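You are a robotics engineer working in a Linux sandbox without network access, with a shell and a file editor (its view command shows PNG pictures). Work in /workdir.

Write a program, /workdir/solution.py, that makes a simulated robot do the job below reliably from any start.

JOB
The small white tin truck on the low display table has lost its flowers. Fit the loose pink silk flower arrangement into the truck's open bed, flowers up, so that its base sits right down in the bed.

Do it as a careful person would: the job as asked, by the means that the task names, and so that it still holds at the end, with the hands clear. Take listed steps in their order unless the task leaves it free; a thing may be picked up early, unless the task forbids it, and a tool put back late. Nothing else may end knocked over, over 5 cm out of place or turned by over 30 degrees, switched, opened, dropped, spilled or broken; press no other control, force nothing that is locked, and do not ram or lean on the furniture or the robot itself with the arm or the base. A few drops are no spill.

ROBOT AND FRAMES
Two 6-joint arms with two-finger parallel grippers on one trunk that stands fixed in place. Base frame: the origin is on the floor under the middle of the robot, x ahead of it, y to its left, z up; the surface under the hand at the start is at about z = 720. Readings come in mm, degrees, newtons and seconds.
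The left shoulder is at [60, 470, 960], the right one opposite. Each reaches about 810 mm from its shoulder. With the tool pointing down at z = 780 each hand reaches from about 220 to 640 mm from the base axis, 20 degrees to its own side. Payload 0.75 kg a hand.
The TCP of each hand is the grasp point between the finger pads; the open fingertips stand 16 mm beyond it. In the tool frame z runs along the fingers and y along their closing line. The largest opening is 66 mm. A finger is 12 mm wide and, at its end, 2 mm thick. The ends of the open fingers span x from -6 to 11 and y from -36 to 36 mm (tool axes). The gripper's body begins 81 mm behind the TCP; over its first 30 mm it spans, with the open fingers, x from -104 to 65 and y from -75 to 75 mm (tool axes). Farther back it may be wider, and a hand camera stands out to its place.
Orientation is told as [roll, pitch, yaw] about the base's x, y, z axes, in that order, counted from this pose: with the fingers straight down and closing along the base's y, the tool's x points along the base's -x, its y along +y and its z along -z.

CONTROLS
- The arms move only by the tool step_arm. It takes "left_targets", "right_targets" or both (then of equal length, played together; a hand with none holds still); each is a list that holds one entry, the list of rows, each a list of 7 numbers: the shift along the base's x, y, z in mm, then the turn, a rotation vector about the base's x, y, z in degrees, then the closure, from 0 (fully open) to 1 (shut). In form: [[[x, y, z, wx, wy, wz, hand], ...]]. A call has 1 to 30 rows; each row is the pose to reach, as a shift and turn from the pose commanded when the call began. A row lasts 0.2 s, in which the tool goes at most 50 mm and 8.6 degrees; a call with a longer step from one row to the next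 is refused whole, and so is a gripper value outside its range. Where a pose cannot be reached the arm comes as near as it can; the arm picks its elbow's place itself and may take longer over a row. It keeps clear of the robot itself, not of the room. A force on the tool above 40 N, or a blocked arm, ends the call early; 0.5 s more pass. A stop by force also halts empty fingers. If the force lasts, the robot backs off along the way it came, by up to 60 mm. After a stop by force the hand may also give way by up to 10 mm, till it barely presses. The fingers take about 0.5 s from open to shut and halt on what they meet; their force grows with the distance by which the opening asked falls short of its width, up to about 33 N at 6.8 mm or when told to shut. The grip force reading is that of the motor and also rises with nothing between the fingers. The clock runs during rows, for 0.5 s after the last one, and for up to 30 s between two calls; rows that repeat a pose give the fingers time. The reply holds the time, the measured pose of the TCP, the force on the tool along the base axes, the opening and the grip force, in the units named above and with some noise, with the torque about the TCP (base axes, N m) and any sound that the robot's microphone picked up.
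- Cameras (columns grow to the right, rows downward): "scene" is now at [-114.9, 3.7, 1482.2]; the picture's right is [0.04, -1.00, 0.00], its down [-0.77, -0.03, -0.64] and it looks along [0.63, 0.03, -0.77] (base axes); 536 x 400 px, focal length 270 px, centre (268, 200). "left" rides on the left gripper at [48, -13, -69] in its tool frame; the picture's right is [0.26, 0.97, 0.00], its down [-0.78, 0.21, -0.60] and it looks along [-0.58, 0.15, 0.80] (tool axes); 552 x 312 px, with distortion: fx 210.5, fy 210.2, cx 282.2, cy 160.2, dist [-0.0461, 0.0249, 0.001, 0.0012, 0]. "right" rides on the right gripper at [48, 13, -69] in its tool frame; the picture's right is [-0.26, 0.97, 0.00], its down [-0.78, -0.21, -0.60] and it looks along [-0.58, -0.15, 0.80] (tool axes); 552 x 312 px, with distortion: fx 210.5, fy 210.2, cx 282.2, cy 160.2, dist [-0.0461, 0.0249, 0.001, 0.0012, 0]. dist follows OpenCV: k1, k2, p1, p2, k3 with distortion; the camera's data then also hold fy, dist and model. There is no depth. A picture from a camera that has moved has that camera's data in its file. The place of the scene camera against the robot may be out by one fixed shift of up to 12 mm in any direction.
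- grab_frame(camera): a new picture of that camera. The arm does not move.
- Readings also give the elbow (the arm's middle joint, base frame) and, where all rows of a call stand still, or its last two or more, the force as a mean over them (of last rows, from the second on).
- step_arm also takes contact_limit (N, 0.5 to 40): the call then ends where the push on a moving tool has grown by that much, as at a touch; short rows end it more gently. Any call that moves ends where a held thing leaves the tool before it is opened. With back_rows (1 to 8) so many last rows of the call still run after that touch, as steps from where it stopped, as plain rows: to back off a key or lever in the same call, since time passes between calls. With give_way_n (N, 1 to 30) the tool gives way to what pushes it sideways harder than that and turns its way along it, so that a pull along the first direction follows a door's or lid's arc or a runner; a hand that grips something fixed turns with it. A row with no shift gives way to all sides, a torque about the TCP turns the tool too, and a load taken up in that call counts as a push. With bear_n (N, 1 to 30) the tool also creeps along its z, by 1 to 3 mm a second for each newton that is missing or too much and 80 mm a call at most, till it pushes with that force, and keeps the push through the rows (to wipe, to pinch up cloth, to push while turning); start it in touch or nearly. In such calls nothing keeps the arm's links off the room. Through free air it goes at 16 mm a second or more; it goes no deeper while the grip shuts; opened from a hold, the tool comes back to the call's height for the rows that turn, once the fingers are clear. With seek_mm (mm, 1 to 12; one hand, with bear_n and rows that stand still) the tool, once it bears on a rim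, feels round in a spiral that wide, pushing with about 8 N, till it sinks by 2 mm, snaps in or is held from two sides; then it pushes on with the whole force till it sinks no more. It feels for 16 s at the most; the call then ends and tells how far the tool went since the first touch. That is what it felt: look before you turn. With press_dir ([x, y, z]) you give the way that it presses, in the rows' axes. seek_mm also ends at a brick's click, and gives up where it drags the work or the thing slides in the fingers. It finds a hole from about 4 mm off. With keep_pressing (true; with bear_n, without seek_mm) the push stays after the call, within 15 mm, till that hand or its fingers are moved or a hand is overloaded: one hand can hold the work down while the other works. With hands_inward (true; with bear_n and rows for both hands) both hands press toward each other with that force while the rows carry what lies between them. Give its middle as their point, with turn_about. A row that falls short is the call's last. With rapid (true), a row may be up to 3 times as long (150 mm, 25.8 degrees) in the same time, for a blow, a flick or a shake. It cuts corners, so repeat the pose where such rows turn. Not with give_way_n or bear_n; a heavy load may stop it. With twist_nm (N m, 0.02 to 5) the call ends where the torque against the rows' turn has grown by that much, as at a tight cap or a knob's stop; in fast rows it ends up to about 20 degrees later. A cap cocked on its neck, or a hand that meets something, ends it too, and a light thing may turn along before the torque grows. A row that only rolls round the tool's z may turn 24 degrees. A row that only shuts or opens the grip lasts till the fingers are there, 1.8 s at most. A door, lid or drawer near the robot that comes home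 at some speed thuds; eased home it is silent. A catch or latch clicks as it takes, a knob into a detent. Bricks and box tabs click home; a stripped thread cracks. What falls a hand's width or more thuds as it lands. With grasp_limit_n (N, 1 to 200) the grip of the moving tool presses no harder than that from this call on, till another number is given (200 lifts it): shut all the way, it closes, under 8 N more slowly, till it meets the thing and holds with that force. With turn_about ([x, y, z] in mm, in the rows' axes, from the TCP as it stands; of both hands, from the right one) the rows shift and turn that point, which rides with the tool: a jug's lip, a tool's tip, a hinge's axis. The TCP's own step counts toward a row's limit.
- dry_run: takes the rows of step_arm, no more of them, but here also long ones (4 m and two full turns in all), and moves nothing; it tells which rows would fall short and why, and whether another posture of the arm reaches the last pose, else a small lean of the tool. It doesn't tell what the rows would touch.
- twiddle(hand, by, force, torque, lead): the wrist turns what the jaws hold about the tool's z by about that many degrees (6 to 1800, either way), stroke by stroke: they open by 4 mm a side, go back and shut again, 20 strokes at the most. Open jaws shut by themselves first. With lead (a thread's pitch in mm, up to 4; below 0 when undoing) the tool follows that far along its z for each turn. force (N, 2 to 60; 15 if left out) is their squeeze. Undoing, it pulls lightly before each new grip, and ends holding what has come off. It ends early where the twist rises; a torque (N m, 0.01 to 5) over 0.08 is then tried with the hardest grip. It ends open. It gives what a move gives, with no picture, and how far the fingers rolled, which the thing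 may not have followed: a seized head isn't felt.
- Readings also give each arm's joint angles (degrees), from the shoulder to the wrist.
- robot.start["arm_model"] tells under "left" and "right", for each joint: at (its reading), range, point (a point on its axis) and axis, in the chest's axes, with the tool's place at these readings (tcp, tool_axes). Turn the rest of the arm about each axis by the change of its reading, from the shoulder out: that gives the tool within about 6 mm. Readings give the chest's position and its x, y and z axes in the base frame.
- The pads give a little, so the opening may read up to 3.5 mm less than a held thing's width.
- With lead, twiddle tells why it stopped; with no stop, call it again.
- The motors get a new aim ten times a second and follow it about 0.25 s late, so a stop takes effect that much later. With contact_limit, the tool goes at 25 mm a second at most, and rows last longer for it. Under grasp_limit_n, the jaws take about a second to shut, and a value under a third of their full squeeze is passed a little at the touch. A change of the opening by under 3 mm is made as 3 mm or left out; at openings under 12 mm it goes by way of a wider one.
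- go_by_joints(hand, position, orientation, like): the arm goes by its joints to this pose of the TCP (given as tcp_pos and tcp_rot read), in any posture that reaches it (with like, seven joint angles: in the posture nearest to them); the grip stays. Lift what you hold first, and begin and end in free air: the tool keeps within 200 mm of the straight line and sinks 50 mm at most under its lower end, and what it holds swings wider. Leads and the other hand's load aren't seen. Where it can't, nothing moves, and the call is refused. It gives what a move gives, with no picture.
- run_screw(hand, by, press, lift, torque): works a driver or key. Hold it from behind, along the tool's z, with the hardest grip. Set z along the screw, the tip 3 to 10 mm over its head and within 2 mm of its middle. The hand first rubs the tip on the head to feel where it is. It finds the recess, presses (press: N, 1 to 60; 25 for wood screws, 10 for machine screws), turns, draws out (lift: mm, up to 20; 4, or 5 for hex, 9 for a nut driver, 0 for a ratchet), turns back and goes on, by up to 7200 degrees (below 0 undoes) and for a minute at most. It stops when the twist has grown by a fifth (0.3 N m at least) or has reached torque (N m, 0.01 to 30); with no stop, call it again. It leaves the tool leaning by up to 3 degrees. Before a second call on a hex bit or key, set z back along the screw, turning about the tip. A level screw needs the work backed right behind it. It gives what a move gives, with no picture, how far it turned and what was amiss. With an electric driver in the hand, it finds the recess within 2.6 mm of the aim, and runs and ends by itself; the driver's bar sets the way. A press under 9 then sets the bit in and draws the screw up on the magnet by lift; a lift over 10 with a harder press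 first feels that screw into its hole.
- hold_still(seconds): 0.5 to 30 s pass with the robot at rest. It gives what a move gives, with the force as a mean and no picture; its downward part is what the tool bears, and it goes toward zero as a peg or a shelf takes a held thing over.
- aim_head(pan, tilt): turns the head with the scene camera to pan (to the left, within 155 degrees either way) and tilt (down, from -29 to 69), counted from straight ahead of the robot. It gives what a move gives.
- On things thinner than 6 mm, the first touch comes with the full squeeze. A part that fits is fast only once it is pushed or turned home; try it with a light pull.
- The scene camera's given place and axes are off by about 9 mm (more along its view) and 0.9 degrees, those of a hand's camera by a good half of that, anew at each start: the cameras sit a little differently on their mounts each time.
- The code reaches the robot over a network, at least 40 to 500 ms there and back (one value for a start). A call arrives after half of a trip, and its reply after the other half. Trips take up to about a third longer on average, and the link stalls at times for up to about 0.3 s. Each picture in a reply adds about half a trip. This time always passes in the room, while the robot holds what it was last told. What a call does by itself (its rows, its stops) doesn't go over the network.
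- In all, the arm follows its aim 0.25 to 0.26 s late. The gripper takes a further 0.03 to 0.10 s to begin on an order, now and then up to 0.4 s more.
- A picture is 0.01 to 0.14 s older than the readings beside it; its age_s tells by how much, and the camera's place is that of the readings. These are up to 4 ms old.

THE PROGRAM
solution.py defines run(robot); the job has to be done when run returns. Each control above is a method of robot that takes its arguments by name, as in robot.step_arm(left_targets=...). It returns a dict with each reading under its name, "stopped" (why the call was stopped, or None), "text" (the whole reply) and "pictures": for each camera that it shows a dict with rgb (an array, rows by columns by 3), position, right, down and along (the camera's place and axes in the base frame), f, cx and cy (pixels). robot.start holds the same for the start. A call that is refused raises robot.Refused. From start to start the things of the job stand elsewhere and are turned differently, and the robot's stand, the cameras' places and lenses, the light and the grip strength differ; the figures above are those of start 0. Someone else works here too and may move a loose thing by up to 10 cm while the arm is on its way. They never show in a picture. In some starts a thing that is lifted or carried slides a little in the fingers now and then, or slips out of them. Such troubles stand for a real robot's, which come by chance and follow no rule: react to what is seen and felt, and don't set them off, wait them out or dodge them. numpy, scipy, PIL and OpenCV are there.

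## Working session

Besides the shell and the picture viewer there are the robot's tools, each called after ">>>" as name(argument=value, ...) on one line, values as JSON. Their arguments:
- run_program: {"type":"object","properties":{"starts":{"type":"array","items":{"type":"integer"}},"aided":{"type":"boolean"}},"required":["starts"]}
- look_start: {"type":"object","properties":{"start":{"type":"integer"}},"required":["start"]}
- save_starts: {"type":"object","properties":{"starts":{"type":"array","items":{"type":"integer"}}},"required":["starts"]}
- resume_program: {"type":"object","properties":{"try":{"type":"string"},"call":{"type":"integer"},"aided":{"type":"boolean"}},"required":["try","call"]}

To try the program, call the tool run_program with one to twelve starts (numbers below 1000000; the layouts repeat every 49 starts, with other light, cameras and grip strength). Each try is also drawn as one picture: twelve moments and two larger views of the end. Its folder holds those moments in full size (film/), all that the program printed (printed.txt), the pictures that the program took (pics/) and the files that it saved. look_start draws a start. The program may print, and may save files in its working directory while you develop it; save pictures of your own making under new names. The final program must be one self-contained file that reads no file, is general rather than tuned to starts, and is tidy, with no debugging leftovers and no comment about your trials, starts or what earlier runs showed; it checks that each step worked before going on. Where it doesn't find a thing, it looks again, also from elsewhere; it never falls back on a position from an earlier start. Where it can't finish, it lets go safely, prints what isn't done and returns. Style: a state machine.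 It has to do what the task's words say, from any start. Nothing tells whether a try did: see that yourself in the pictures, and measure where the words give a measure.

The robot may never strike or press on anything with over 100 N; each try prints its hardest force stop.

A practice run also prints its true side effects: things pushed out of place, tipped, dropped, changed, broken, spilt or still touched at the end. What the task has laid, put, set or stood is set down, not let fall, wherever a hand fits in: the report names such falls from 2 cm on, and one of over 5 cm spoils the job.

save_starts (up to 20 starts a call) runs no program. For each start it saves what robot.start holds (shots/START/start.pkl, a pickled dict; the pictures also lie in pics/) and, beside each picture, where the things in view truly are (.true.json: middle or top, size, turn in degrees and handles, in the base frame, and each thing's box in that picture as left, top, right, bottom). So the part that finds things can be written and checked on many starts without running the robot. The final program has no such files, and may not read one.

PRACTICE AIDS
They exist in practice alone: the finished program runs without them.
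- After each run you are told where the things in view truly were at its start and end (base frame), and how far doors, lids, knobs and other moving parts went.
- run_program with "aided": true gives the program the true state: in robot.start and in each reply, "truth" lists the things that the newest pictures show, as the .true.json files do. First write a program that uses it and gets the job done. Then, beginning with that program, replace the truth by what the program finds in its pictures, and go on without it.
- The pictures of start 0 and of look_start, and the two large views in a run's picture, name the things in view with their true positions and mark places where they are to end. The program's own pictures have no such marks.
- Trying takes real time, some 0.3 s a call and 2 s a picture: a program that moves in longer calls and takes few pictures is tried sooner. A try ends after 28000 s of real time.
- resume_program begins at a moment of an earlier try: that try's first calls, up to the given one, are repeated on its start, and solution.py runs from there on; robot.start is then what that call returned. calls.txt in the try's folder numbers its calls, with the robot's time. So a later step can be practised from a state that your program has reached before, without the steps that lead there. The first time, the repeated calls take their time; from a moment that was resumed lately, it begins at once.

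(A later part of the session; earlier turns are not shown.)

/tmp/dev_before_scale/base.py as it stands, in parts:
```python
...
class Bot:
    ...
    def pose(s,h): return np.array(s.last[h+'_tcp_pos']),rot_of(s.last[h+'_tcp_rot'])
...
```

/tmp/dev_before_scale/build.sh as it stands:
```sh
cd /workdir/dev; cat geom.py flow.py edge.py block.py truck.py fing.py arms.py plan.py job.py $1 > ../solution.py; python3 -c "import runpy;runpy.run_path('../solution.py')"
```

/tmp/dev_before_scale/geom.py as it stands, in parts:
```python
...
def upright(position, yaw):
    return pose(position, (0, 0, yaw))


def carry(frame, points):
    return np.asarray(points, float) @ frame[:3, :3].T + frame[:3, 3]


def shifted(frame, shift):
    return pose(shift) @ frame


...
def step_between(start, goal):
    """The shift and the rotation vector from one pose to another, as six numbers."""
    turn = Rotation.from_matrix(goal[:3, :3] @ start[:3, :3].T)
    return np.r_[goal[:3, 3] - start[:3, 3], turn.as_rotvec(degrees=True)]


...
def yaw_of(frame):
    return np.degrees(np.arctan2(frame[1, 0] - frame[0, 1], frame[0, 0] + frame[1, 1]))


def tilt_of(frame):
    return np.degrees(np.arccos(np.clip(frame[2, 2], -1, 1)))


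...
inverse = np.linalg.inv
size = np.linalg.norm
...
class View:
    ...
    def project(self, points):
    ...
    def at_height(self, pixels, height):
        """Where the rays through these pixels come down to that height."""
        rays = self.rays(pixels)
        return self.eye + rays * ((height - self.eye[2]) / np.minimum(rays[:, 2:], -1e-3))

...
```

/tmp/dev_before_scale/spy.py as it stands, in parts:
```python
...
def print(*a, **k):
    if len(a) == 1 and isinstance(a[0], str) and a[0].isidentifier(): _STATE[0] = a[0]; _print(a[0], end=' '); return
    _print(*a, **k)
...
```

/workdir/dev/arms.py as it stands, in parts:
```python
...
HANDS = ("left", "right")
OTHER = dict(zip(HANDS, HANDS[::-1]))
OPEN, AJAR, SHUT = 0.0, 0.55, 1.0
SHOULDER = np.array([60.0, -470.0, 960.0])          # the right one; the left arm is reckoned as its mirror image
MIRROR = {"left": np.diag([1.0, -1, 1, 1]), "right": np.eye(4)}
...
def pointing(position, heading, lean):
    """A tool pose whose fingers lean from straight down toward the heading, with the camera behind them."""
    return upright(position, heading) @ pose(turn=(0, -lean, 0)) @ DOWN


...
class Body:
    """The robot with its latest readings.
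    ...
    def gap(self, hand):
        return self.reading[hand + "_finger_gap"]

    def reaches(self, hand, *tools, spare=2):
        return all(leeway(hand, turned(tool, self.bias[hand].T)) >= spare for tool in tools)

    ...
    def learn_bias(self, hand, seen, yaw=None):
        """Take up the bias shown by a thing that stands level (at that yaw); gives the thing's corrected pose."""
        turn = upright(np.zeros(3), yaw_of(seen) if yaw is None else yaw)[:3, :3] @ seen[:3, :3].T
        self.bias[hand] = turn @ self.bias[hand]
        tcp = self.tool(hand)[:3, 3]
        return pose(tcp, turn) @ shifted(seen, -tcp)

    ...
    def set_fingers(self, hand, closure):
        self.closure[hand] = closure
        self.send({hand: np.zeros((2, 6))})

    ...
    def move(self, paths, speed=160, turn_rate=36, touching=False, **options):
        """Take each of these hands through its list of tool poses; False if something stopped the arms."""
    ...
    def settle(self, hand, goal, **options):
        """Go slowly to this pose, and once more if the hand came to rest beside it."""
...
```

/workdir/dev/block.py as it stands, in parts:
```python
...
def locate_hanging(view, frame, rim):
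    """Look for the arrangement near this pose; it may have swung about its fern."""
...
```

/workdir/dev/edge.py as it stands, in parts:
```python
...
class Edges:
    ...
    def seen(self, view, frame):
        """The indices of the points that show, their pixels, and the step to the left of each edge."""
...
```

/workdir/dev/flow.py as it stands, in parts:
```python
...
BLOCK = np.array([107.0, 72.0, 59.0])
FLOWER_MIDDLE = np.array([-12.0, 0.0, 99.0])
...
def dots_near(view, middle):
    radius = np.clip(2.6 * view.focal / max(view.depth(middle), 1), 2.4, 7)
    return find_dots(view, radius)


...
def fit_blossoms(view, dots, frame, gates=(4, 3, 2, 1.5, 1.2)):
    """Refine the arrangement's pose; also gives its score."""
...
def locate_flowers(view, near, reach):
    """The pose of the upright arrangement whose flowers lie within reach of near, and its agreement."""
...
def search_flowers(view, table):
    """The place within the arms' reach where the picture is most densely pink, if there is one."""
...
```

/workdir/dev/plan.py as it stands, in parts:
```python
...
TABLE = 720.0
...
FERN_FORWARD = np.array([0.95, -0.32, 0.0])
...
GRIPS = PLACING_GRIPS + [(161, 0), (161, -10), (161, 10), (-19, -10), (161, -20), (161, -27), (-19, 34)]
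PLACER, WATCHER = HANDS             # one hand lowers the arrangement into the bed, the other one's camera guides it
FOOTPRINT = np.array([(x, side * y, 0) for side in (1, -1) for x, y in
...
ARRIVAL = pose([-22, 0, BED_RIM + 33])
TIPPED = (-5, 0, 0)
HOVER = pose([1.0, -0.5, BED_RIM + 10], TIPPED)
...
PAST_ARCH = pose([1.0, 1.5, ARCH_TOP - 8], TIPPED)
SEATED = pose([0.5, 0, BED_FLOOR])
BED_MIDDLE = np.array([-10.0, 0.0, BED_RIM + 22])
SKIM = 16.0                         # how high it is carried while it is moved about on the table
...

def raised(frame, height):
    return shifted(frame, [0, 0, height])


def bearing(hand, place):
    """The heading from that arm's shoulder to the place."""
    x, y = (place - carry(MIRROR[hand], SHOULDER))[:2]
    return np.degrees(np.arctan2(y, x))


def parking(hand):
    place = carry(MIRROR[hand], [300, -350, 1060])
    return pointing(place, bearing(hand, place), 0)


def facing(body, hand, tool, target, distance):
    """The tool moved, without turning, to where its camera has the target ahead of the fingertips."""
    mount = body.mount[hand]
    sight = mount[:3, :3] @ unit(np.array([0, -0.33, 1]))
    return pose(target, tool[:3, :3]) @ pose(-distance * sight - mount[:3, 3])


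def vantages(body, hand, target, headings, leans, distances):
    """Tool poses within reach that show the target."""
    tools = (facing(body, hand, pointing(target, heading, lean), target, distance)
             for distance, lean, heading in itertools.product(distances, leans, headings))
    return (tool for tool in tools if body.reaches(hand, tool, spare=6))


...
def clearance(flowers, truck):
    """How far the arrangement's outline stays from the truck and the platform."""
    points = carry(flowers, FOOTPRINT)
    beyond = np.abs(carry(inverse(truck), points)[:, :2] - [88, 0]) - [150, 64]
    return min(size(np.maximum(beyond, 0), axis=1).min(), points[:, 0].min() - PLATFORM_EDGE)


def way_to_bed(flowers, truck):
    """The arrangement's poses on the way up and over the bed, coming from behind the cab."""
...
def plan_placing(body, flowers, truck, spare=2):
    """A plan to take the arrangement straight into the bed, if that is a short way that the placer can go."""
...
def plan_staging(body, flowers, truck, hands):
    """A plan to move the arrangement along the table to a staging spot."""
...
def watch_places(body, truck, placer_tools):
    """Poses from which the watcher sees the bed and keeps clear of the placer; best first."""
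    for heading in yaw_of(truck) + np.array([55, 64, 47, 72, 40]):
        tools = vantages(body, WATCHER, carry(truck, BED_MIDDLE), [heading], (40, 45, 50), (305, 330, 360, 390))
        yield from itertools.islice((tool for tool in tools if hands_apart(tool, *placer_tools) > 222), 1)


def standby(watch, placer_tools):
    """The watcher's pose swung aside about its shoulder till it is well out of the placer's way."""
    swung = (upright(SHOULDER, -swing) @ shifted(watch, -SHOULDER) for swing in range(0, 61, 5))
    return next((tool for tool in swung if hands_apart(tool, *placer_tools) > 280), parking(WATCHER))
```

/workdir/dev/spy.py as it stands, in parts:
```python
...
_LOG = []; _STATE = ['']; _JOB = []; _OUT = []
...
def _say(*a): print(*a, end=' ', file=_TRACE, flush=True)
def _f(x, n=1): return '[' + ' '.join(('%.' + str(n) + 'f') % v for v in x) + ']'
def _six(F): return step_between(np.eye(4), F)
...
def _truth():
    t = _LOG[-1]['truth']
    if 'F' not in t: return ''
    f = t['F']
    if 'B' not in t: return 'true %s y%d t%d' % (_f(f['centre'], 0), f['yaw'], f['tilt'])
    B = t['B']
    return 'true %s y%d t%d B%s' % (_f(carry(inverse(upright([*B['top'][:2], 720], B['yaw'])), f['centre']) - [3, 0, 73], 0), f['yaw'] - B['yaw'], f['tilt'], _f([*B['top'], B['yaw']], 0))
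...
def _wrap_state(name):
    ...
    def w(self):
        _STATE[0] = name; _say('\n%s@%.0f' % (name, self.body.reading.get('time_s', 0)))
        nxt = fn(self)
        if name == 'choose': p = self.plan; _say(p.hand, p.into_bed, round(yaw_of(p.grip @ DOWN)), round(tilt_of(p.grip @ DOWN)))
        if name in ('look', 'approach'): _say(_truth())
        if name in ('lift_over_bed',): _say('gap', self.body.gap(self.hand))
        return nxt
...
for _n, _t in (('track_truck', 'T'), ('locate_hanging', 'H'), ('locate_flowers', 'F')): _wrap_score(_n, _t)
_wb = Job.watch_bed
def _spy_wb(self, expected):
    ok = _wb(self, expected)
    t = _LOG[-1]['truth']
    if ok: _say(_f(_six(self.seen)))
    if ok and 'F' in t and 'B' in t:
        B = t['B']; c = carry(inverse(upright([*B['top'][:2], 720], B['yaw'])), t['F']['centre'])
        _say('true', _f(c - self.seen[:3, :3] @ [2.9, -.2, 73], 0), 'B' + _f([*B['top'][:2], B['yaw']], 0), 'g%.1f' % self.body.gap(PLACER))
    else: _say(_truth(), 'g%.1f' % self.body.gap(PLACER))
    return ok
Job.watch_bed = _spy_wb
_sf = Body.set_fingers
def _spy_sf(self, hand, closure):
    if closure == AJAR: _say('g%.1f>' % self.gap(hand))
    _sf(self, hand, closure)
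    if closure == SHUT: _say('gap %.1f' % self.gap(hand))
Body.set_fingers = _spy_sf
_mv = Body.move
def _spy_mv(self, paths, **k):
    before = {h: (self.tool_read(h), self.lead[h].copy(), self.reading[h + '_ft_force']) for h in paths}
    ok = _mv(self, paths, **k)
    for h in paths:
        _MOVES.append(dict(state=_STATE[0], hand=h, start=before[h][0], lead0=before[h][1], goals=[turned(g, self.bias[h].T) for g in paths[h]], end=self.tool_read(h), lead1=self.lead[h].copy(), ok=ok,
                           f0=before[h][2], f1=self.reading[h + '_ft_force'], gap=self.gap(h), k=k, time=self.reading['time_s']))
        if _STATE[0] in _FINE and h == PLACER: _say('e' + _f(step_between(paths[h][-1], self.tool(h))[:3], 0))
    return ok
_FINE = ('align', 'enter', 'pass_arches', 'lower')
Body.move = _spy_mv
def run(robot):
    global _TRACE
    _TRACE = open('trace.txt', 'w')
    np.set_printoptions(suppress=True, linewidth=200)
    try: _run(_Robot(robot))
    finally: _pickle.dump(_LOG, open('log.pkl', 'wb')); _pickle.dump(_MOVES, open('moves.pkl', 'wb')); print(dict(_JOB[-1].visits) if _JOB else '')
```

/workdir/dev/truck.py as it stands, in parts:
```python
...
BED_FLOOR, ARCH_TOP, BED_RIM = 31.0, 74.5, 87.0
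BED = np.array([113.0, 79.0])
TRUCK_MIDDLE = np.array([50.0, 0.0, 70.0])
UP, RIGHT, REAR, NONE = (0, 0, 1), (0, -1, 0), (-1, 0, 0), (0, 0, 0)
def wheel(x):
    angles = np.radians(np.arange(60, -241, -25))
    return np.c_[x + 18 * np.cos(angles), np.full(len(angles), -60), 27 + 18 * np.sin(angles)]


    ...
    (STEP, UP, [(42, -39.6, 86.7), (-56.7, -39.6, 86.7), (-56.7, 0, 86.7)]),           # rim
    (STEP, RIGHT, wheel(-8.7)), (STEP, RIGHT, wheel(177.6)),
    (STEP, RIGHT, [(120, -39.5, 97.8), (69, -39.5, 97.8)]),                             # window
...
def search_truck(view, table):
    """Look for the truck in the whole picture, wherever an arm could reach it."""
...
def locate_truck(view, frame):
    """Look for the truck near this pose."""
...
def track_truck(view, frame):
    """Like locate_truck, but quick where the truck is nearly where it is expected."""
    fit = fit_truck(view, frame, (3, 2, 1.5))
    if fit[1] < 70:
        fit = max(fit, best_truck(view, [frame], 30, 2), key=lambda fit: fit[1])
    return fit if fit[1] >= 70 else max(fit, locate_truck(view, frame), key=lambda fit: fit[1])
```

```bash
cd /workdir/runs; ls 031_start65 031_start65/film; cat 031_start65/trace.txt | cut -c1-200 | head -30; cat /workdir/dev/mont.py /workdir/dev/views.py /workdir/dev/crop.py /workdir/dev/reach.py
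```

```text
031_start65:
calls.txt
film
film.png
log.pkl
moves.pkl
pics
printed.txt
solution.py
trace.txt

031_start65/film:
00_0s.png
01_11s.png
02_23s.png
03_37s.png
04_50s.png
05_63s.png
06_69s.png
07_81s.png
08_92s.png
09_104s.png
10_116s.png
11_127s.png

survey@0 #0s 
sight_truck@11 #1l #2r 
look@23 #3r F12.4 true [-155 -216 0] y20 t0 B[467 100 751 0] 
choose@26 right False -19 10 
approach@26 #4r true [-155 -216 0] y20 t0 B[467 100 751 0] 
grasp@30 gap 8.4 
stage@35 g8.3> 
look@42 #5r F14.0 true [-103 -184 0] y0 t0 B[467 100 751 0] 
choose@46 left True -19 26 
look@50 #6l F8.6 true [-103 -184 0] y0 t0 B[467 100 751 0] 
choose@53 left True -19 20 
approach@57 #7l true [-103 -184 0] y0 t0 B[467 100 751 0] 
grasp@60 gap 8.2 
lift_over_bed@64 gap 8.2 
align@72 #8r T113 H9.4 [-19.3 -5.6 131.3 -0.3 1.1 -1.4] c[-18 -5 131] true [-19.2 -5.2 130.1] B[467 100 0] g8.2 e[-1.2 1.5 -2.5] fz5 
align@76 #9r T107 H9.3 [-3.5 -0.2 93.1 0.3 1.0 -0.5] c[-2 -1 93] true [-3.1 0.6 91.1] B[467 100 0] g8.2 e[-0.7 2.5 -5.1] fz-2 
align@78 #10r T110 H7.8 [-1.5 1.6 88.7 -0.6 0.7 0.2] c[-1 2 89] true [0.2 2.4 88.0] B[467 100 0] g8.2 e[0.0 1.8 -1.1] fz-3 
align@81 #11r T106 H13.2 [2.1 2.7 95.4 0.9 -0.6 0.0] c[1 2 95] true [2.9 3.3 94.0] B[467 100 0] g8.2 e[2.1 -0.3 0.3] fz-0 
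align@83 #12r T105 H9.5 [1.9 -0.9 95.0 -0.2 -0.2 0.1] c[2 -1 95] true [2.4 -0.0 93.0] B[469 100 0] g8.2 
enter@83 
    -2.5 81 -1.5 0 e[-0.1 0.7 -1.1] fz4 #13r T106 H8.9 [-2.6 -2.6 79.2 -1.8 0.5 0.2] c[-2 -0 79] true [-0.6 -1.1 78.1] B[469 100 0] g8.2 
    -4 75 -3 0 e[-0.1 1.3 0.0] fz-2 #14r T101 H10.7 [-1.3 -3.2 75.8 -2.8 0.2 0.2] c[-1 0 76] true [0.8 -1.3 74.1] B[469 100 0] g8.2 
    -4 74 -3 0 e[-0.3 1.4 -0.5] fz0 #15r T98 H10.0 [-0.3 -2.4 72.4 -3.4 0.1 0.0] c[-0 2 72] true [1.0 -1.2 71.1] B[470 100 0] g8.2 
    2 74 -2 0 e[-1.2 -1.3 1.0] fz-2 #16r T107 H11.9 [-0.1 -1.3 76.3 -1.9 -0.3 0.5] c[-0 1 76] true [1.5 0.8 74.0] B[469 101 0] g8.2 
    3 71 -1 0 e[-1.4 0.4 0.2] fz5 #17r T105 H10.4 [0.0 -1.0 71.1 -1.5 -0.3 0.7] c[-0 1 71] true [1.5 0.3 70.0] B[468 105 -1] g8.2 
    open g13.1> #18r T102 H10.0 [-0.0 -2.0 70.4 -2.9 -0.6 0.5] c[-1 2 70] true [1.8 -0.4 69.1] B[472 105 -2] g30.1 e[0.9 -1.0 5.7] fz-7 gap 0.0 e[-1.9 0.9 -2.1] fz6 
    push 12 e[-3.5 -2.2 2.5] fz11 [3 -3 11] #19r T92 H11.6 [1.0 -0.2 61.9 -0.2 -2.0 0.1] c[-2 0 62] true [1.6 1.0 59.9] B[471 105 -2] g0.0 
    push 24 e[-1.4 -2.7 4.3] fz12 [6 -7 12] #20r T92 H14.0 [1.8 -0.8 53.7 -0.6 -6.1 -0.1] c[-6 -0 54] true [2.8 0.4 52.1] B[478 105 -2] g0.0 
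    push 32 e[-0.9 -2.5 3.8] fz13 [7 -10 13] #21r T72 H14.5 [4.8 1.6 40.6 -1.9 -7.0 -0.3] c[-4 4 40] true [4.0 -2.3 44.2] B[476 106 -2] g0.0 
import sys,pickle,numpy as np,cv2
def mont(ims,cols,out,tags=None):
    h=max(i.shape[0] for i in ims);w=max(i.shape[1] for i in ims)
    rows=(len(ims)+cols-1)//cols
    W=np.zeros((rows*h,cols*w,3),np.uint8)
    for k,i in enumerate(ims):
        i=np.ascontiguousarray(i)
        if i.ndim==2: i=np.dstack([i]*3)
        if tags: cv2.putText(i,str(tags[k]),(4,16),0,0.55,(0,255,255),2)
        W[k//cols*h:k//cols*h+i.shape[0],k%cols*w:k%cols*w+i.shape[1]]=i
    cv2.imwrite(out,W[:,:,::-1])
if __name__=='__main__':
    L=pickle.load(open(sys.argv[1]+'/log.pkl','rb'))
    idx=[i for i,l in enumerate(L) if l['cam']!='scene']
    if len(sys.argv)>2: idx=eval(sys.argv[2])
    mont([L[i]['pic']['rgb'][::-1,::-1].copy() for i in idx],int(sys.argv[3]) if len(sys.argv)>3 else 4,'/tmp/a.png',[f"{i} {L[i]['tag']}" for i in idx])
from common import *
from geom import *
V,M,mask=pickle.load(open('dev/match.pkl','rb'))
Rs,cs,X,ci,pi,n=pickle.load(open('dev/ba_obj.pkl','rb'))
def mkview(i):
    K=V[i]['K']; return View(dict(rgb=V[i]['rgb'],f=K[0,0],fy=K[1,1],cx=K[0,2],cy=K[1,2],dist=V[i]['dist']),pose(cs[i],Rs[i].T))
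def virtual(v,centre,half,px,up=(0,0,1)):
    z=unit(centre-v.eye); x=np.cross(z,up); x=unit(x); y=np.cross(z,x)
    g=np.linspace(-half,half,px); P=centre+g[None,:,None]*x+g[:,None,None]*y
    m=v.project(P).astype(np.float32)
    return cv2.remap(v.rgb,m[...,0],m[...,1],cv2.INTER_CUBIC).clip(0,255).astype(np.uint8)
import sys; sys.path.insert(0,'/workdir/dev')
from mont import *
ims=[];tags=[]
for a in sys.argv[2:]:
    d,idx=a.split(':'); L=pickle.load(open(f'/workdir/runs/{d}/log.pkl','rb'))
    for i in eval('['+idx+']'):
        im=L[i]['pic']['rgb'][::-1,::-1][80:312,150:410]; ims.append(cv2.resize(im,None,fx=1.5,fy=1.5,interpolation=cv2.INTER_CUBIC)); tags.append(f"{d[4:]} {i}")
mont(ims,int(sys.argv[1]),'/tmp/a.png',tags)
from common import *
from geom import *
import json
DOWN = np.diag([-1.0, 1.0, -1.0])
def tool_pose(p,az,lean,roll=0):
    return pose(p,(0,0,az))@pose(turn=(0,-lean,0))@pose(turn=DOWN)@pose(turn=(0,0,roll))
def ik(h,T):
    m=np.diag([1,-1. if h=='left' else 1,1]); R=m@T[:3,:3]@m; w=m@T[:3,3]-199.7*R[:,2]-[60,-470,960]
    L1,L2=305.9,300; d=size(w)
    if d>L1+L2-.1: return None,d
    q1=np.degrees(np.arctan2(w[1],w[0])); g=np.degrees(np.arccos((L1*L1+L2*L2-d*d)/2/L1/L2)); e=np.degrees(np.arcsin(w[2]/d)+np.arccos((L1*L1+d*d-L2*L2)/2/L1/d))
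    q2=78.77-e; q4=191.23-g
    M=Rot.from_euler('ZY',[q1,q2+q4-90],degrees=True).as_matrix().T@R@Rot.from_euler('y',-90,degrees=True).as_matrix()
    return np.r_[q1,q2,q4,Rot.from_matrix(M).as_euler('XYX',degrees=True)],d
def layout(s):
    T={}
    for c in ['left','right','scene']:
        for t in json.load(open(f'shots/{s}/pics/000_{c}.true.json'))['things']: T[t['name']]=t
    f=T['small silk flower arrangement'];b=T['third top-shelf truck bed']
    return upright([*f['centre'][:2],720],f['yaw'])@pose([-3.5,0,0]),upright([*b['top'][:2],720],b['yaw'])
if __name__=='__main__':
  for s in range(49):
    F,B=layout(s); best=[]
    for h in ['right','left']:
      for lean in range(0,61,5):
        for az in range(-180,180,10):
            G=tool_pose([18,-10,141],az,lean); ok=True; mg=1e9;Q=[]
            for T in (B@pose([0,0,105])@G,F@G,F@pose([0,0,105])@G):
                q,d=ik(h,T)
                if d>588 or q[2]>165 or not 15<q[4]<118 or abs(q[5])>163 or abs(q[3])>163 or q[1]>65: ok=False;break
                Q.append(q)
            if ok: best.append((lean,h,az,Q))
    if best:
        l=min(b[0] for b in best); print(s,round(yaw_of(F)),B[:2,3],'lean',l,[(b[1][0],b[2]) for b in best if b[0]==l],'pick q',[b for b in best if b[0]==l][0][3][1].round(0))
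    else: print(s,round(yaw_of(F)),B[:2,3],'none')
```

View /workdir/runs/031_start65/film.png

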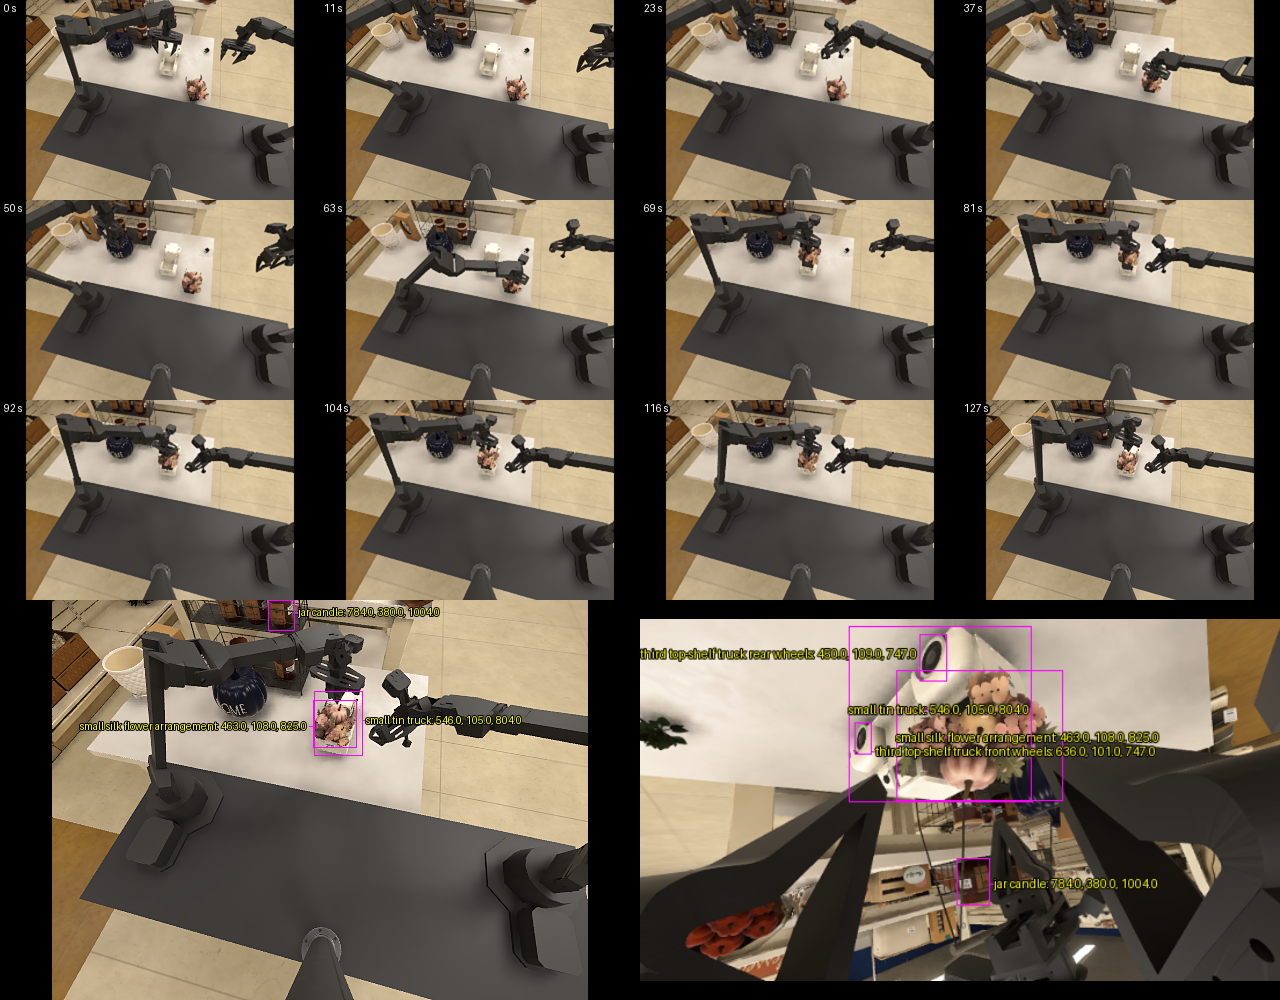

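```bash
cd /workdir; python3 dev/crop.py 4 031_start65:7,12,17,18,19,21,22,24
```

```text
(no output)
```

View /tmp/a.png

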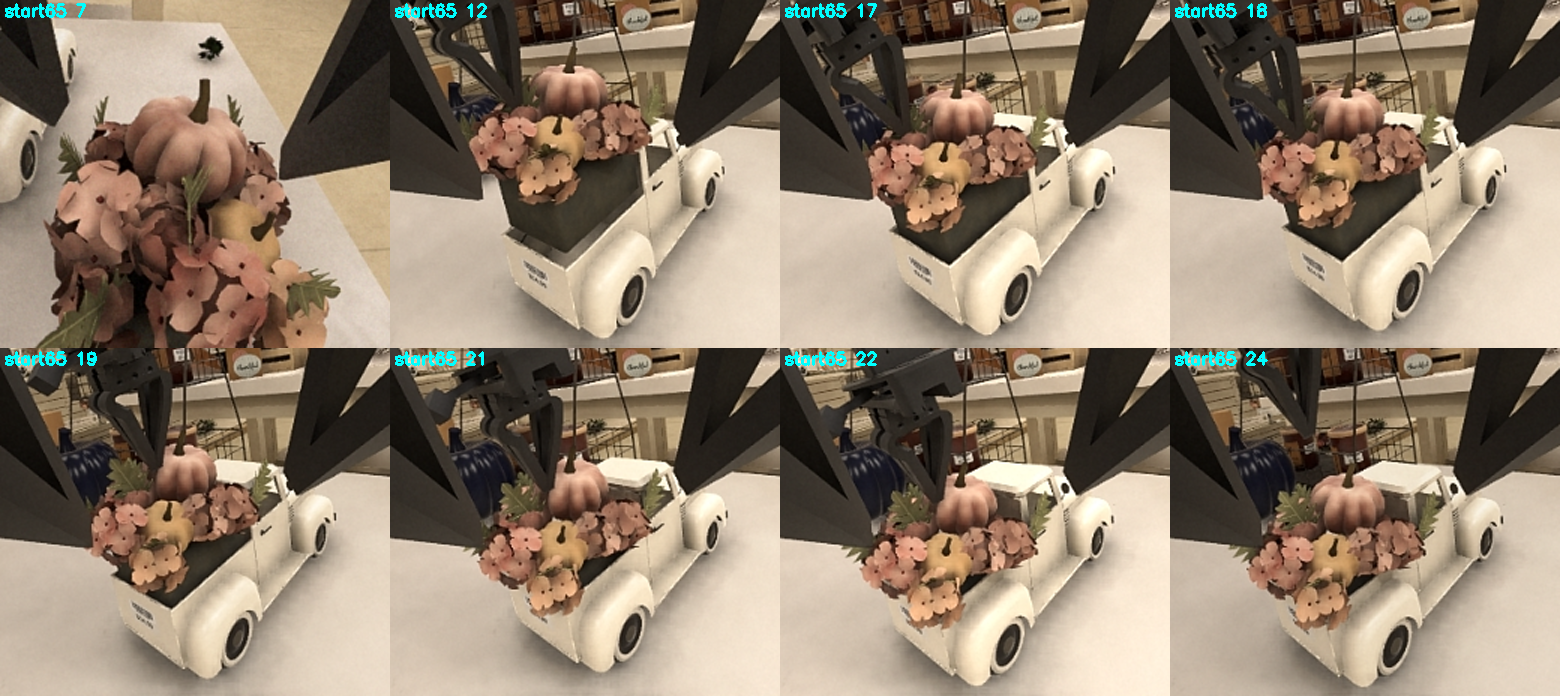

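```bash
cd /workdir/dev; cp job.py job_old.py; python3 - <<'EOF'
import re
p=open('plan.py').read()
a=p.index("TIPPED = "); b=p.index("SEATED = ")
p=p[:a]+"HOVER = pose([1.0, -0.5, BED_RIM + 9])\n"+p[b:]
p=p.replace("BED_MIDDLE = np","RESTING = [SEATED, pose([0, 0, 58]), pose([0, -3, 69], (-8, -4, 0)), pose([0, 3, 69], (8, -4, 0))]\nBED_MIDDLE = np")
p=p.replace("PLACER, WATCHER = HANDS","PUMPKIN_TOP = np.array([0.0, -6.0, 126.0])          # the firm place to press on, nearly over the wheel arches\nPLACER, WATCHER = HANDS")
p=p.replace('''def raised(frame''','''def pressing_pose(body, flowers):
    """The placer's pose with the tips of its shut fingers on the pumpkin, as upright as its reach allows."""
    tools = [pointing(carry(flowers, PUMPKIN_TOP), yaw_of(flowers) - 19, lean) @ pose([-3, 0, -16])
             for lean in range(10, 41, 5)]
    return next((tool for tool in tools if body.reaches(PLACER, raised(tool, 40), raised(tool, -40))), tools[-1])


def raised(frame''')
open('plan.py','w').write(p)
t=open('truck.py').read()
t=t.replace("BED = np.array([113.0, 79.0])\n","REAR_AXLE = -8.7\n").replace("wheel(-8.7)","wheel(REAR_AXLE)")
open('truck.py','w').write(t)
EOF
cat > job.py <<'EOF'


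# ---------------------------------------------------------------- the job

BLOCK_CORNERS = np.array([(x, y, 0) for x in (-0.5, 0.5) for y in (-0.5, 0.5)]) * BLOCK
GOOD_TRUCK, GOOD_BLOSSOMS = 42, 5.5         # scores from which a fit is believed
FERN_THICKNESS = 7.7, 9.5           # the gap between fingers that have the fern by its thickest part
LEAST_HOLD = 4.0                    # the fingers stay at least this far apart while they hold the fern
PATIENCE = 14                       # how often a state may be entered


class Stuck(Exception):
    """The job can't go on."""


class Lost(Exception):
    """The arrangement has left the fingers, or the watcher's sight."""


def side_heights(seen):
    """How high the block's right and left bottom edges are at the wheel arches."""
    return carry(seen, [[REAR_AXLE, side * BLOCK[1] / 2, 0] for side in (-1, 1)])[:, 2]


def in_bed(seen):
    return size(seen[:2, 3]) < 22 and seen[2, 3] < BED_RIM - 4


def wedged(seen):
    """Whether the block has got between the wheel arches, which then hold it upright."""
    return in_bed(seen) and side_heights(seen).max() < ARCH_TOP - 4


def seated(seen):
    return in_bed(seen) and carry(seen, BLOCK_CORNERS)[:, 2].max() < BED_FLOOR + 4.5


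class Job:
    """A state machine: each state is a method that returns the next one."""

    def __init__(self, robot):
        self.body = Body(robot)
        self.visits = Counter()
        self.truck = None           # the truck's pose as the scene camera has it
        self.truck_for = {}         # the same as each arm's own readings have it
        self.spot = None            # roughly where the flowers were last seen
        self.hand = None            # the hand that is at work
        self.flowers = None         # the arrangement's pose as that hand last saw it
        self.plan = None
        self.grip = None            # the tool's pose in the frame of the arrangement that it holds
        self.poor_grasps = 0
        self.grip_offset = 0        # how far along the fern the next grasp is moved after a poor one
        self.watches = []           # poses from which the watcher looks at the bed; the first is in use
        self.watched = None         # the truck's pose as the watcher last saw it from there
        self.drift = np.eye(4)      # how far the work in the bed has moved the truck
        self.seen = None            # the arrangement's pose in the truck's frame as the watcher last saw it

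    def run(self):
        state = self.survey
        while state:
            self.visits[state.__name__] += 1
            if self.visits[state.__name__] > PATIENCE:
                raise Stuck(f"the step '{state.__name__}' keeps failing")
            try:
                state = state()
            except Lost:
                state = self.recover

    # ------------------------------------------------------------ helpers

    def park(self, *hands):
        for hand in hands:
            self.body.closure[hand] = OPEN
        self.body.move({hand: [parking(hand)] for hand in hands}, speed=200)
        if WATCHER in hands:
            self.watched = None

    def go_and_look(self, hand, tool):
        self.body.closure[hand] = OPEN
        self.body.move({hand: [tool]}, speed=200)
        return self.body.look(hand)

    def overviews(self):
        """Pictures of the table, from ever more places."""
        yield self.body.look("scene")
        for pan in (0, 30, -30):
            self.body.robot.aim_head(pan=pan, tilt=50)
            yield self.body.look("scene")
        for hand in HANDS:
            yield self.go_and_look(hand, parking(hand) @ pose(turn=(0, -15, 0)))

    def close_views(self, hand, target, leans, distances):
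        """Pictures of the target by that hand's camera, from up to three sides."""
        for swing in (0, 30, -30):
            heading = bearing(hand, target) + swing
            for tool in itertools.islice(vantages(self.body, hand, target, [heading], leans, distances), 1):
                yield self.go_and_look(hand, tool)

    def see_flowers(self, view, near, expected=None):
        """Take the standing arrangement's pose from this picture; False if it isn't found."""
        frame, score = (None, 0) if expected is None else fit_blossoms(view, dots_near(view, near), expected)
        if score < GOOD_BLOSSOMS + 3:
            frame, score = max((frame, score), locate_flowers(view, near, 120), key=lambda fit: fit[1])
        if score < GOOD_BLOSSOMS:
            return False
        on_table = clearance(frame, self.truck_for[self.hand]) > 0 and tilt_of(frame) < 9
        self.flowers = self.body.learn_bias(self.hand, frame) if on_table else frame
        self.spot = carry(self.flowers, FLOWER_MIDDLE)
        return True

    def holding(self):
        return self.body.closure[self.hand] == SHUT and self.body.gap(self.hand) >= LEAST_HOLD

    def held(self):
        """The pose of the arrangement that the hand holds."""
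        return self.body.tool(self.hand) @ inverse(self.grip)

    def take_through(self, stops, **options):
        """Take the held arrangement through these poses; False if something stopped the arm."""
        arrived = self.body.move({self.hand: [stop @ self.grip for stop in stops]}, **options)
        if not self.holding():
            raise Lost
        return arrived

    def nudge(self, y, z, roll):
        """Ease the block to this place in the bed, drawing the truck back if it has rolled, and watch the outcome."""
        stop = pose([-np.clip(self.drift[0, 3], -3, 5), y, z], (roll, 0, 0))
        self.take_through([self.truck_for[PLACER] @ stop], speed=10, turn_rate=15, touching=True)
        self.watch_held()

    def let_go(self):
        """Free the fern and rise straight off it."""
        self.spot = carry(self.held(), FLOWER_MIDDLE)
        self.body.set_fingers(self.hand, AJAR)
        self.body.move({self.hand: [raised(self.body.tool(self.hand), 55)]}, speed=80)
        self.body.set_fingers(self.hand, OPEN)

    def put_back(self):
        """Take the arrangement from the bed back to where it was picked up."""
        self.body.move({WATCHER: [parking(WATCHER)]}, speed=200)
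        self.watched = None
        truck = self.truck_for[PLACER]
        here = inverse(truck) @ self.held()
        way_back = way_to_bed(self.flowers, truck)[::-1]
        stops = [raised(self.held(), max(ARRIVAL[2, 3] - here[2, 3], 0)), *way_back, raised(self.flowers, 30)]
        self.body.move({PLACER: [stop @ self.grip for stop in stops]}, speed=100)
        self.body.move({PLACER: [raised(self.flowers, 4) @ self.grip]}, speed=30)

    def bed_views(self):
        """The watcher's pictures of the bed: from where it is, then from its other places."""
        for _ in self.watches:
            if self.watched is None:
                self.body.move({WATCHER: self.watches[:1]}, speed=200)
            yield self.body.look(WATCHER)
            self.watches, self.watched = self.watches[1:] + self.watches[:1], None

    def watch_bed(self, *expected):
        """Let the watcher see the arrangement, which is near one of these poses in the truck's frame."""
        for view in self.bed_views():
            truck, score = track_truck(view, self.truck_for[WATCHER])
            if score < GOOD_TRUCK:
                continue
            if self.watched is not None:
                moved = inverse(self.watched) @ truck
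                moved = upright(moved[:3, 3] * [1, 1, 0], yaw_of(moved))
                self.drift, self.truck_for[PLACER] = self.drift @ moved, self.truck_for[PLACER] @ moved
            self.watched = self.truck_for[WATCHER] = truck
            rim = carry(truck, [0, 0, BED_RIM])[2]
            flowers, score = max((locate_hanging(view, truck @ guess, rim) for guess in expected), key=lambda fit: fit[1])
            if score >= GOOD_BLOSSOMS:
                self.seen = inverse(truck) @ flowers
                return
        raise Lost

    def watch_held(self):
        """Watch the held arrangement, and take up how it sits in the fingers and where the truck stands."""
        self.watch_bed(inverse(self.truck_for[PLACER]) @ self.held())
        tool = self.body.tool(PLACER)
        held = pose(tool[:3, 3], (self.truck_for[PLACER] @ self.seen)[:3, :3]) @ pose(-self.grip[:3, 3])
        self.grip, self.truck_for[PLACER] = inverse(held) @ tool, held @ inverse(self.seen)

    # ------------------------------------------------------------ states

    def survey(self):
        """With the hands out of the way, find the truck and the flowers."""
        self.park(*HANDS)
        self.spot = None
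        for view in self.overviews():
            if self.truck is None:
                truck, score = search_truck(view, TABLE)
                if score >= GOOD_TRUCK:
                    middle = view.at_height(view.project(carry(truck, TRUCK_MIDDLE)), TABLE + TRUCK_MIDDLE[2])[0]
                    self.truck = upright(middle, yaw_of(truck)) @ pose(-TRUCK_MIDDLE)
            if self.spot is None:
                self.spot = search_flowers(view, TABLE)
            if self.truck is not None and self.spot is not None:
                self.hand = max(HANDS, key=lambda hand: -size(self.spot - carry(MIRROR[hand], SHOULDER)))
                return self.look if self.truck_for else self.sight_truck
        raise Stuck("the truck wasn't found" if self.truck is None else "the flowers weren't found")

    def sight_truck(self):
        """Let each hand see where the truck stands by its own readings."""
        for hand in (OTHER[self.hand], self.hand):
            for view in self.close_views(hand, carry(self.truck, BED_MIDDLE), (25, 35, 45), (320, 380, 440)):
                truck, score = locate_truck(view, self.truck)
                if score >= GOOD_TRUCK:
                    self.truck_for[hand] = self.body.learn_bias(hand, truck, yaw_of(self.truck))
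                    break
            else:
                self.truck, self.truck_for = None, {}
                return self.survey
            if hand != self.hand:
                self.park(hand)
        return self.look

    def look(self):
        """Find the arrangement's pose from above."""
        for view in self.close_views(self.hand, self.spot, (0, 12, 24, 36), (200, 240)):
            if self.see_flowers(view, self.spot):
                return self.choose
        return self.survey

    def choose(self):
        """Plan to take the arrangement into the bed, or else to a spot from where that can be done."""
        body, hand, other = self.body, self.hand, OTHER[self.hand]
        truck = self.truck_for[hand]
        self.plan = (plan_placing(body, self.flowers, truck, spare=2 if hand == PLACER else 8)
                     or plan_staging(body, self.flowers, truck, (hand, other)))
        if self.plan is None:
            raise Stuck("no hand can reach the arrangement's fern")
        if self.plan.hand != hand:
            self.spot = carry(self.truck_for[other] @ inverse(truck), self.spot)
            self.park(hand)
            self.hand = other
            return self.look
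        if self.plan.into_bed:
            at_bed = [truck @ stop @ self.plan.grip for stop in (ARRIVAL, SEATED)]
            self.watches, self.watched = list(watch_places(body, self.truck_for[WATCHER], at_bed)), None
            if not self.watches:
                raise Stuck("the other hand finds no place to watch the bed from")
            if in_bed(inverse(truck) @ self.flowers):
                body.move({PLACER: [raised(at_bed[0], 20)]})
                return self.inspect
            on_way = [stop @ self.plan.grip for stop in (self.flowers, *self.plan.path)]
            body.move({WATCHER: [standby(self.watches[0], on_way)]}, speed=200)
        return self.approach

    def approach(self):
        """Look again from close by, with the hand already turned for the grasp."""
        planned = self.flowers
        view = self.go_and_look(self.hand, facing(self.body, self.hand, planned @ self.plan.grip, self.spot, 175))
        if not self.see_flowers(view, self.spot, planned):
            return self.look
        moved = step_between(planned, self.flowers)
        return self.choose if size(moved[:3]) > 30 or abs(moved[5]) > 12 else self.grasp

    def grasp(self):
        """Put the fingers down on both sides of the fern and shut them; the gap tells how well they have it."""
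        body, hand = self.body, self.hand
        self.grip = shifted(self.plan.grip, self.grip_offset * FERN_FORWARD)
        goal = self.flowers @ self.grip
        body.closure[hand] = AJAR
        body.move({hand: [raised(goal, 38)]})
        body.settle(hand, goal)
        if size((goal - body.tool(hand))[:3, 3]) < 9:
            body.set_fingers(hand, SHUT)
            self.grip = inverse(self.flowers) @ body.tool(hand)
            gap, (thin, thick) = body.gap(hand), FERN_THICKNESS
            if thin - 0.6 * self.poor_grasps <= gap <= thick + 2 * self.poor_grasps and self.holding():
                self.poor_grasps = self.grip_offset = 0
                return self.lift if self.plan.into_bed else self.stage
            self.poor_grasps += 1
            self.grip_offset = np.clip(self.grip_offset + (3 if gap < thin else -4), -6, 6) if gap > 6.2 else 0
        self.let_go()
        return self.approach

    def stage(self):
        """Move the arrangement just over the table to the planned spot and set it down."""
        height = self.flowers[2, 3] - self.plan.path[0][2, 3]
        stops = [self.flowers] + [raised(stop, height) for stop in self.plan.path[1:]]
        self.take_through([raised(stop, SKIM) for stop in stops])
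        resting = self.held()
        self.take_through([raised(resting, self.flowers[2, 3] + 5 - resting[2, 3])], speed=40)
        self.let_go()
        return self.look

    def lift(self):
        """Lift the arrangement a little, to see that the hold is good."""
        self.seen = None
        self.take_through([raised(self.flowers, 35)], speed=100)
        return self.carry_over

    def carry_over(self):
        """Carry the arrangement over the bed."""
        arrived = self.take_through(way_to_bed(self.held(), self.truck_for[PLACER]), speed=130)
        return self.align if arrived else self.carry_over

    def align(self):
        """Bring the block level and square just over the bed's opening."""
        for _ in range(10):
            self.watch_held()
            corners = carry(self.seen, BLOCK_CORNERS)
            if (np.abs(corners - carry(HOVER, BLOCK_CORNERS)).max(0) < [3.5, 3.0, 7.0]).all():
                return self.enter
            lack = HOVER[2, 3] - 4 - corners[:, 2].min()
            stops = [raised(self.seen, lack), HOVER] if lack > 0 else [HOVER]
            self.take_through([self.truck_for[PLACER] @ stop for stop in stops], speed=40, turn_rate=15)
        return self.recover

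    def enter(self):
        """Bring the block through the bed's opening, to just over the wheel arches."""
        self.nudge(-1.5, ARCH_TOP + 6.5, -1.5)
        return self.tip_in if self.seen[2, 3] < BED_RIM - 3 else self.align

    def tip_in(self):
        """Set the block's right side on its wheel arch, with the left side dipping in past its own."""
        for deeper in range(3):
            self.nudge(-4, min(ARCH_TOP - deeper, self.seen[2, 3] - 0.3), -3)
            if side_heights(self.seen)[1] < ARCH_TOP - 1:
                return self.wedge
        return self.enter

    def wedge(self):
        """Lean the block on the left arch and level it, so that its right side goes down past the right arch."""
        for y, depth, roll in ((2.5, 1.5, -2), (3.5, 4.5, -1), (2, 10, -0.3)):
            if wedged(self.seen):
                break
            self.nudge(y, min(ARCH_TOP - depth, self.seen[2, 3] - 0.3), roll)
            if side_heights(self.seen)[1] > ARCH_TOP + 0.5:
                return self.tip_in
        return self.lower if wedged(self.seen) else self.enter

    def lower(self):
        """Push the block down between the arches for as long as the fern bears it."""
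        while not seated(self.seen) and tilt_of(self.seen) < 3.5:
            height = self.seen[2, 3]
            self.nudge(0, max(height - 11, BED_FLOOR - 2), 0)
            if self.seen[2, 3] > height - 4:
                break
        self.let_go()
        return self.inspect

    def inspect(self):
        """With the hand off it, see how the arrangement sits in the bed."""
        self.watch_bed(*RESTING)
        if seated(self.seen):
            return self.finish
        if wedged(self.seen):
            return self.press
        self.flowers = self.truck_for[PLACER] @ self.seen
        self.spot = carry(self.flowers, FLOWER_MIDDLE)
        return self.approach

    def press(self):
        """Press the arrangement home with the shut fingers on its pumpkin."""
        body = self.body
        body.closure[PLACER] = SHUT
        top = pressing_pose(body, self.truck_for[PLACER] @ self.seen)
        body.move({PLACER: [raised(top, 40)]}, speed=80)
        body.move({PLACER: [raised(top, 12)]}, speed=40)
        for _ in range(5):
            height = self.seen[2, 3]
            top = pressing_pose(body, self.truck_for[PLACER] @ self.seen)
            body.move({PLACER: [raised(top, -min(16, height - BED_FLOOR + 7))]}, speed=15, touching=True)
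            self.watch_bed(raised(self.seen, -min(10, height - BED_FLOOR)), SEATED)
            if seated(self.seen) or self.seen[2, 3] > height - 2:
                break
        body.move({PLACER: [raised(body.tool(PLACER), 60)]}, speed=60)
        return self.inspect

    def recover(self):
        """Get the hand off the arrangement, putting it back first if it still hangs there, and look for it anew."""
        if self.holding() and not (self.seen is not None and in_bed(self.seen)):
            self.put_back()
        if self.body.closure[self.hand] == OPEN:
            return self.survey
        self.let_go()
        if self.watched is not None:
            return self.inspect
        self.spot[2] = self.flowers[2, 3] + FLOWER_MIDDLE[2]
        return self.look

    def finish(self):
        self.park(*HANDS)


def run(robot):
    try:
        Job(robot).run()
    except Stuck as reason:
        print("Not done:", reason)
EOF
python3 - <<'EOF'
s=open('spy.py').read()
a=s.index("_wb = Job.watch_bed"); b=s.index("Job.watch_bed = _spy_wb")
s=s[:a]+'''_wb = Job.watch_bed
def _spy_wb(self, *expected):
    try: _wb(self, *expected)
    except Lost:
        _say('UNSEEN', _truth(), 'g%.1f' % self.body.gap(PLACER)); raise
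    t = _LOG[-1]['truth']; _LOG[-1]['seen'] = self.seen
    _say(_f(_six(self.seen)), 'RL' + _f(side_heights(self.seen), 0))
    if 'F' in t and 'B' in t:
        B = t['B']; c = carry(inverse(upright([*B['top'][:2], 720], B['yaw'])), t['F']['centre'])
        _say('true', _f(c - self.seen[:3, :3] @ [2.9, -.2, 73], 0), 'B' + _f([*B['top'][:2], B['yaw']], 0))
    _say('g%.1f' % self.body.gap(PLACER), '\\n   ')
_ng = Job.nudge
def _spy_ng(self, y, z, r):
    _say('>%.1f,%.1f,%.1f' % (y, z, r)); _ng(self, y, z, r)
Job.nudge = _spy_ng
'''+s[b:]
s=s.replace("_FINE = ('align', 'enter', 'pass_arches', 'lower')","_FINE = ('align', 'enter', 'tip_in', 'wedge', 'lower', 'press')")
s=s.replace("_say('e' + _f(step_between(paths[h][-1], self.tool(h))[:3], 0))","_say('e' + _f(step_between(paths[h][-1], self.tool(h))[:3], 0), 'fz%.0f' % self.reading[h + '_ft_force'][2])")
s=s.replace("('lift_over_bed',)","('lift', 'carry_over')")
s=s.replace("print(dict(_JOB[-1].visits) if _JOB else '')","print(' '.join('%s%d' % (k, v) for k, v in _JOB[-1].visits.items() if v > (2 if k in ('look', 'choose', 'approach', 'grasp', 'inspect') else 0 if k in ('recover', 'finish') else 1)) if _JOB else '')")
open('spy.py','w').write(s)
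EOF
cat > tr.sh <<'EOF'
#!/bin/sh
# usage: tr.sh regex run...
re=$1; shift
for d in "$@"; do echo "== $d"; grep -E "$re" /workdir/runs/$d/trace.txt | grep -v '^ *$' | sed -E 's/ 751 / /; s/#[0-9]+r //; s/ c\[[^]]*\]//' | cut -c1-190; done
EOF
cat > tail.sh <<'EOF'
#!/bin/sh
# usage: tail.sh fromregex run...
re=$1; shift
for d in "$@"; do echo "== $d"; sed -n "/$re/,\$p" /workdir/runs/$d/trace.txt | grep -v '^ *$' | sed -E 's/ 751 / /' | cut -c1-190; done
EOF
chmod +x tail.sh; sh build.sh spy.py && echo ok
```

```text
ok
```

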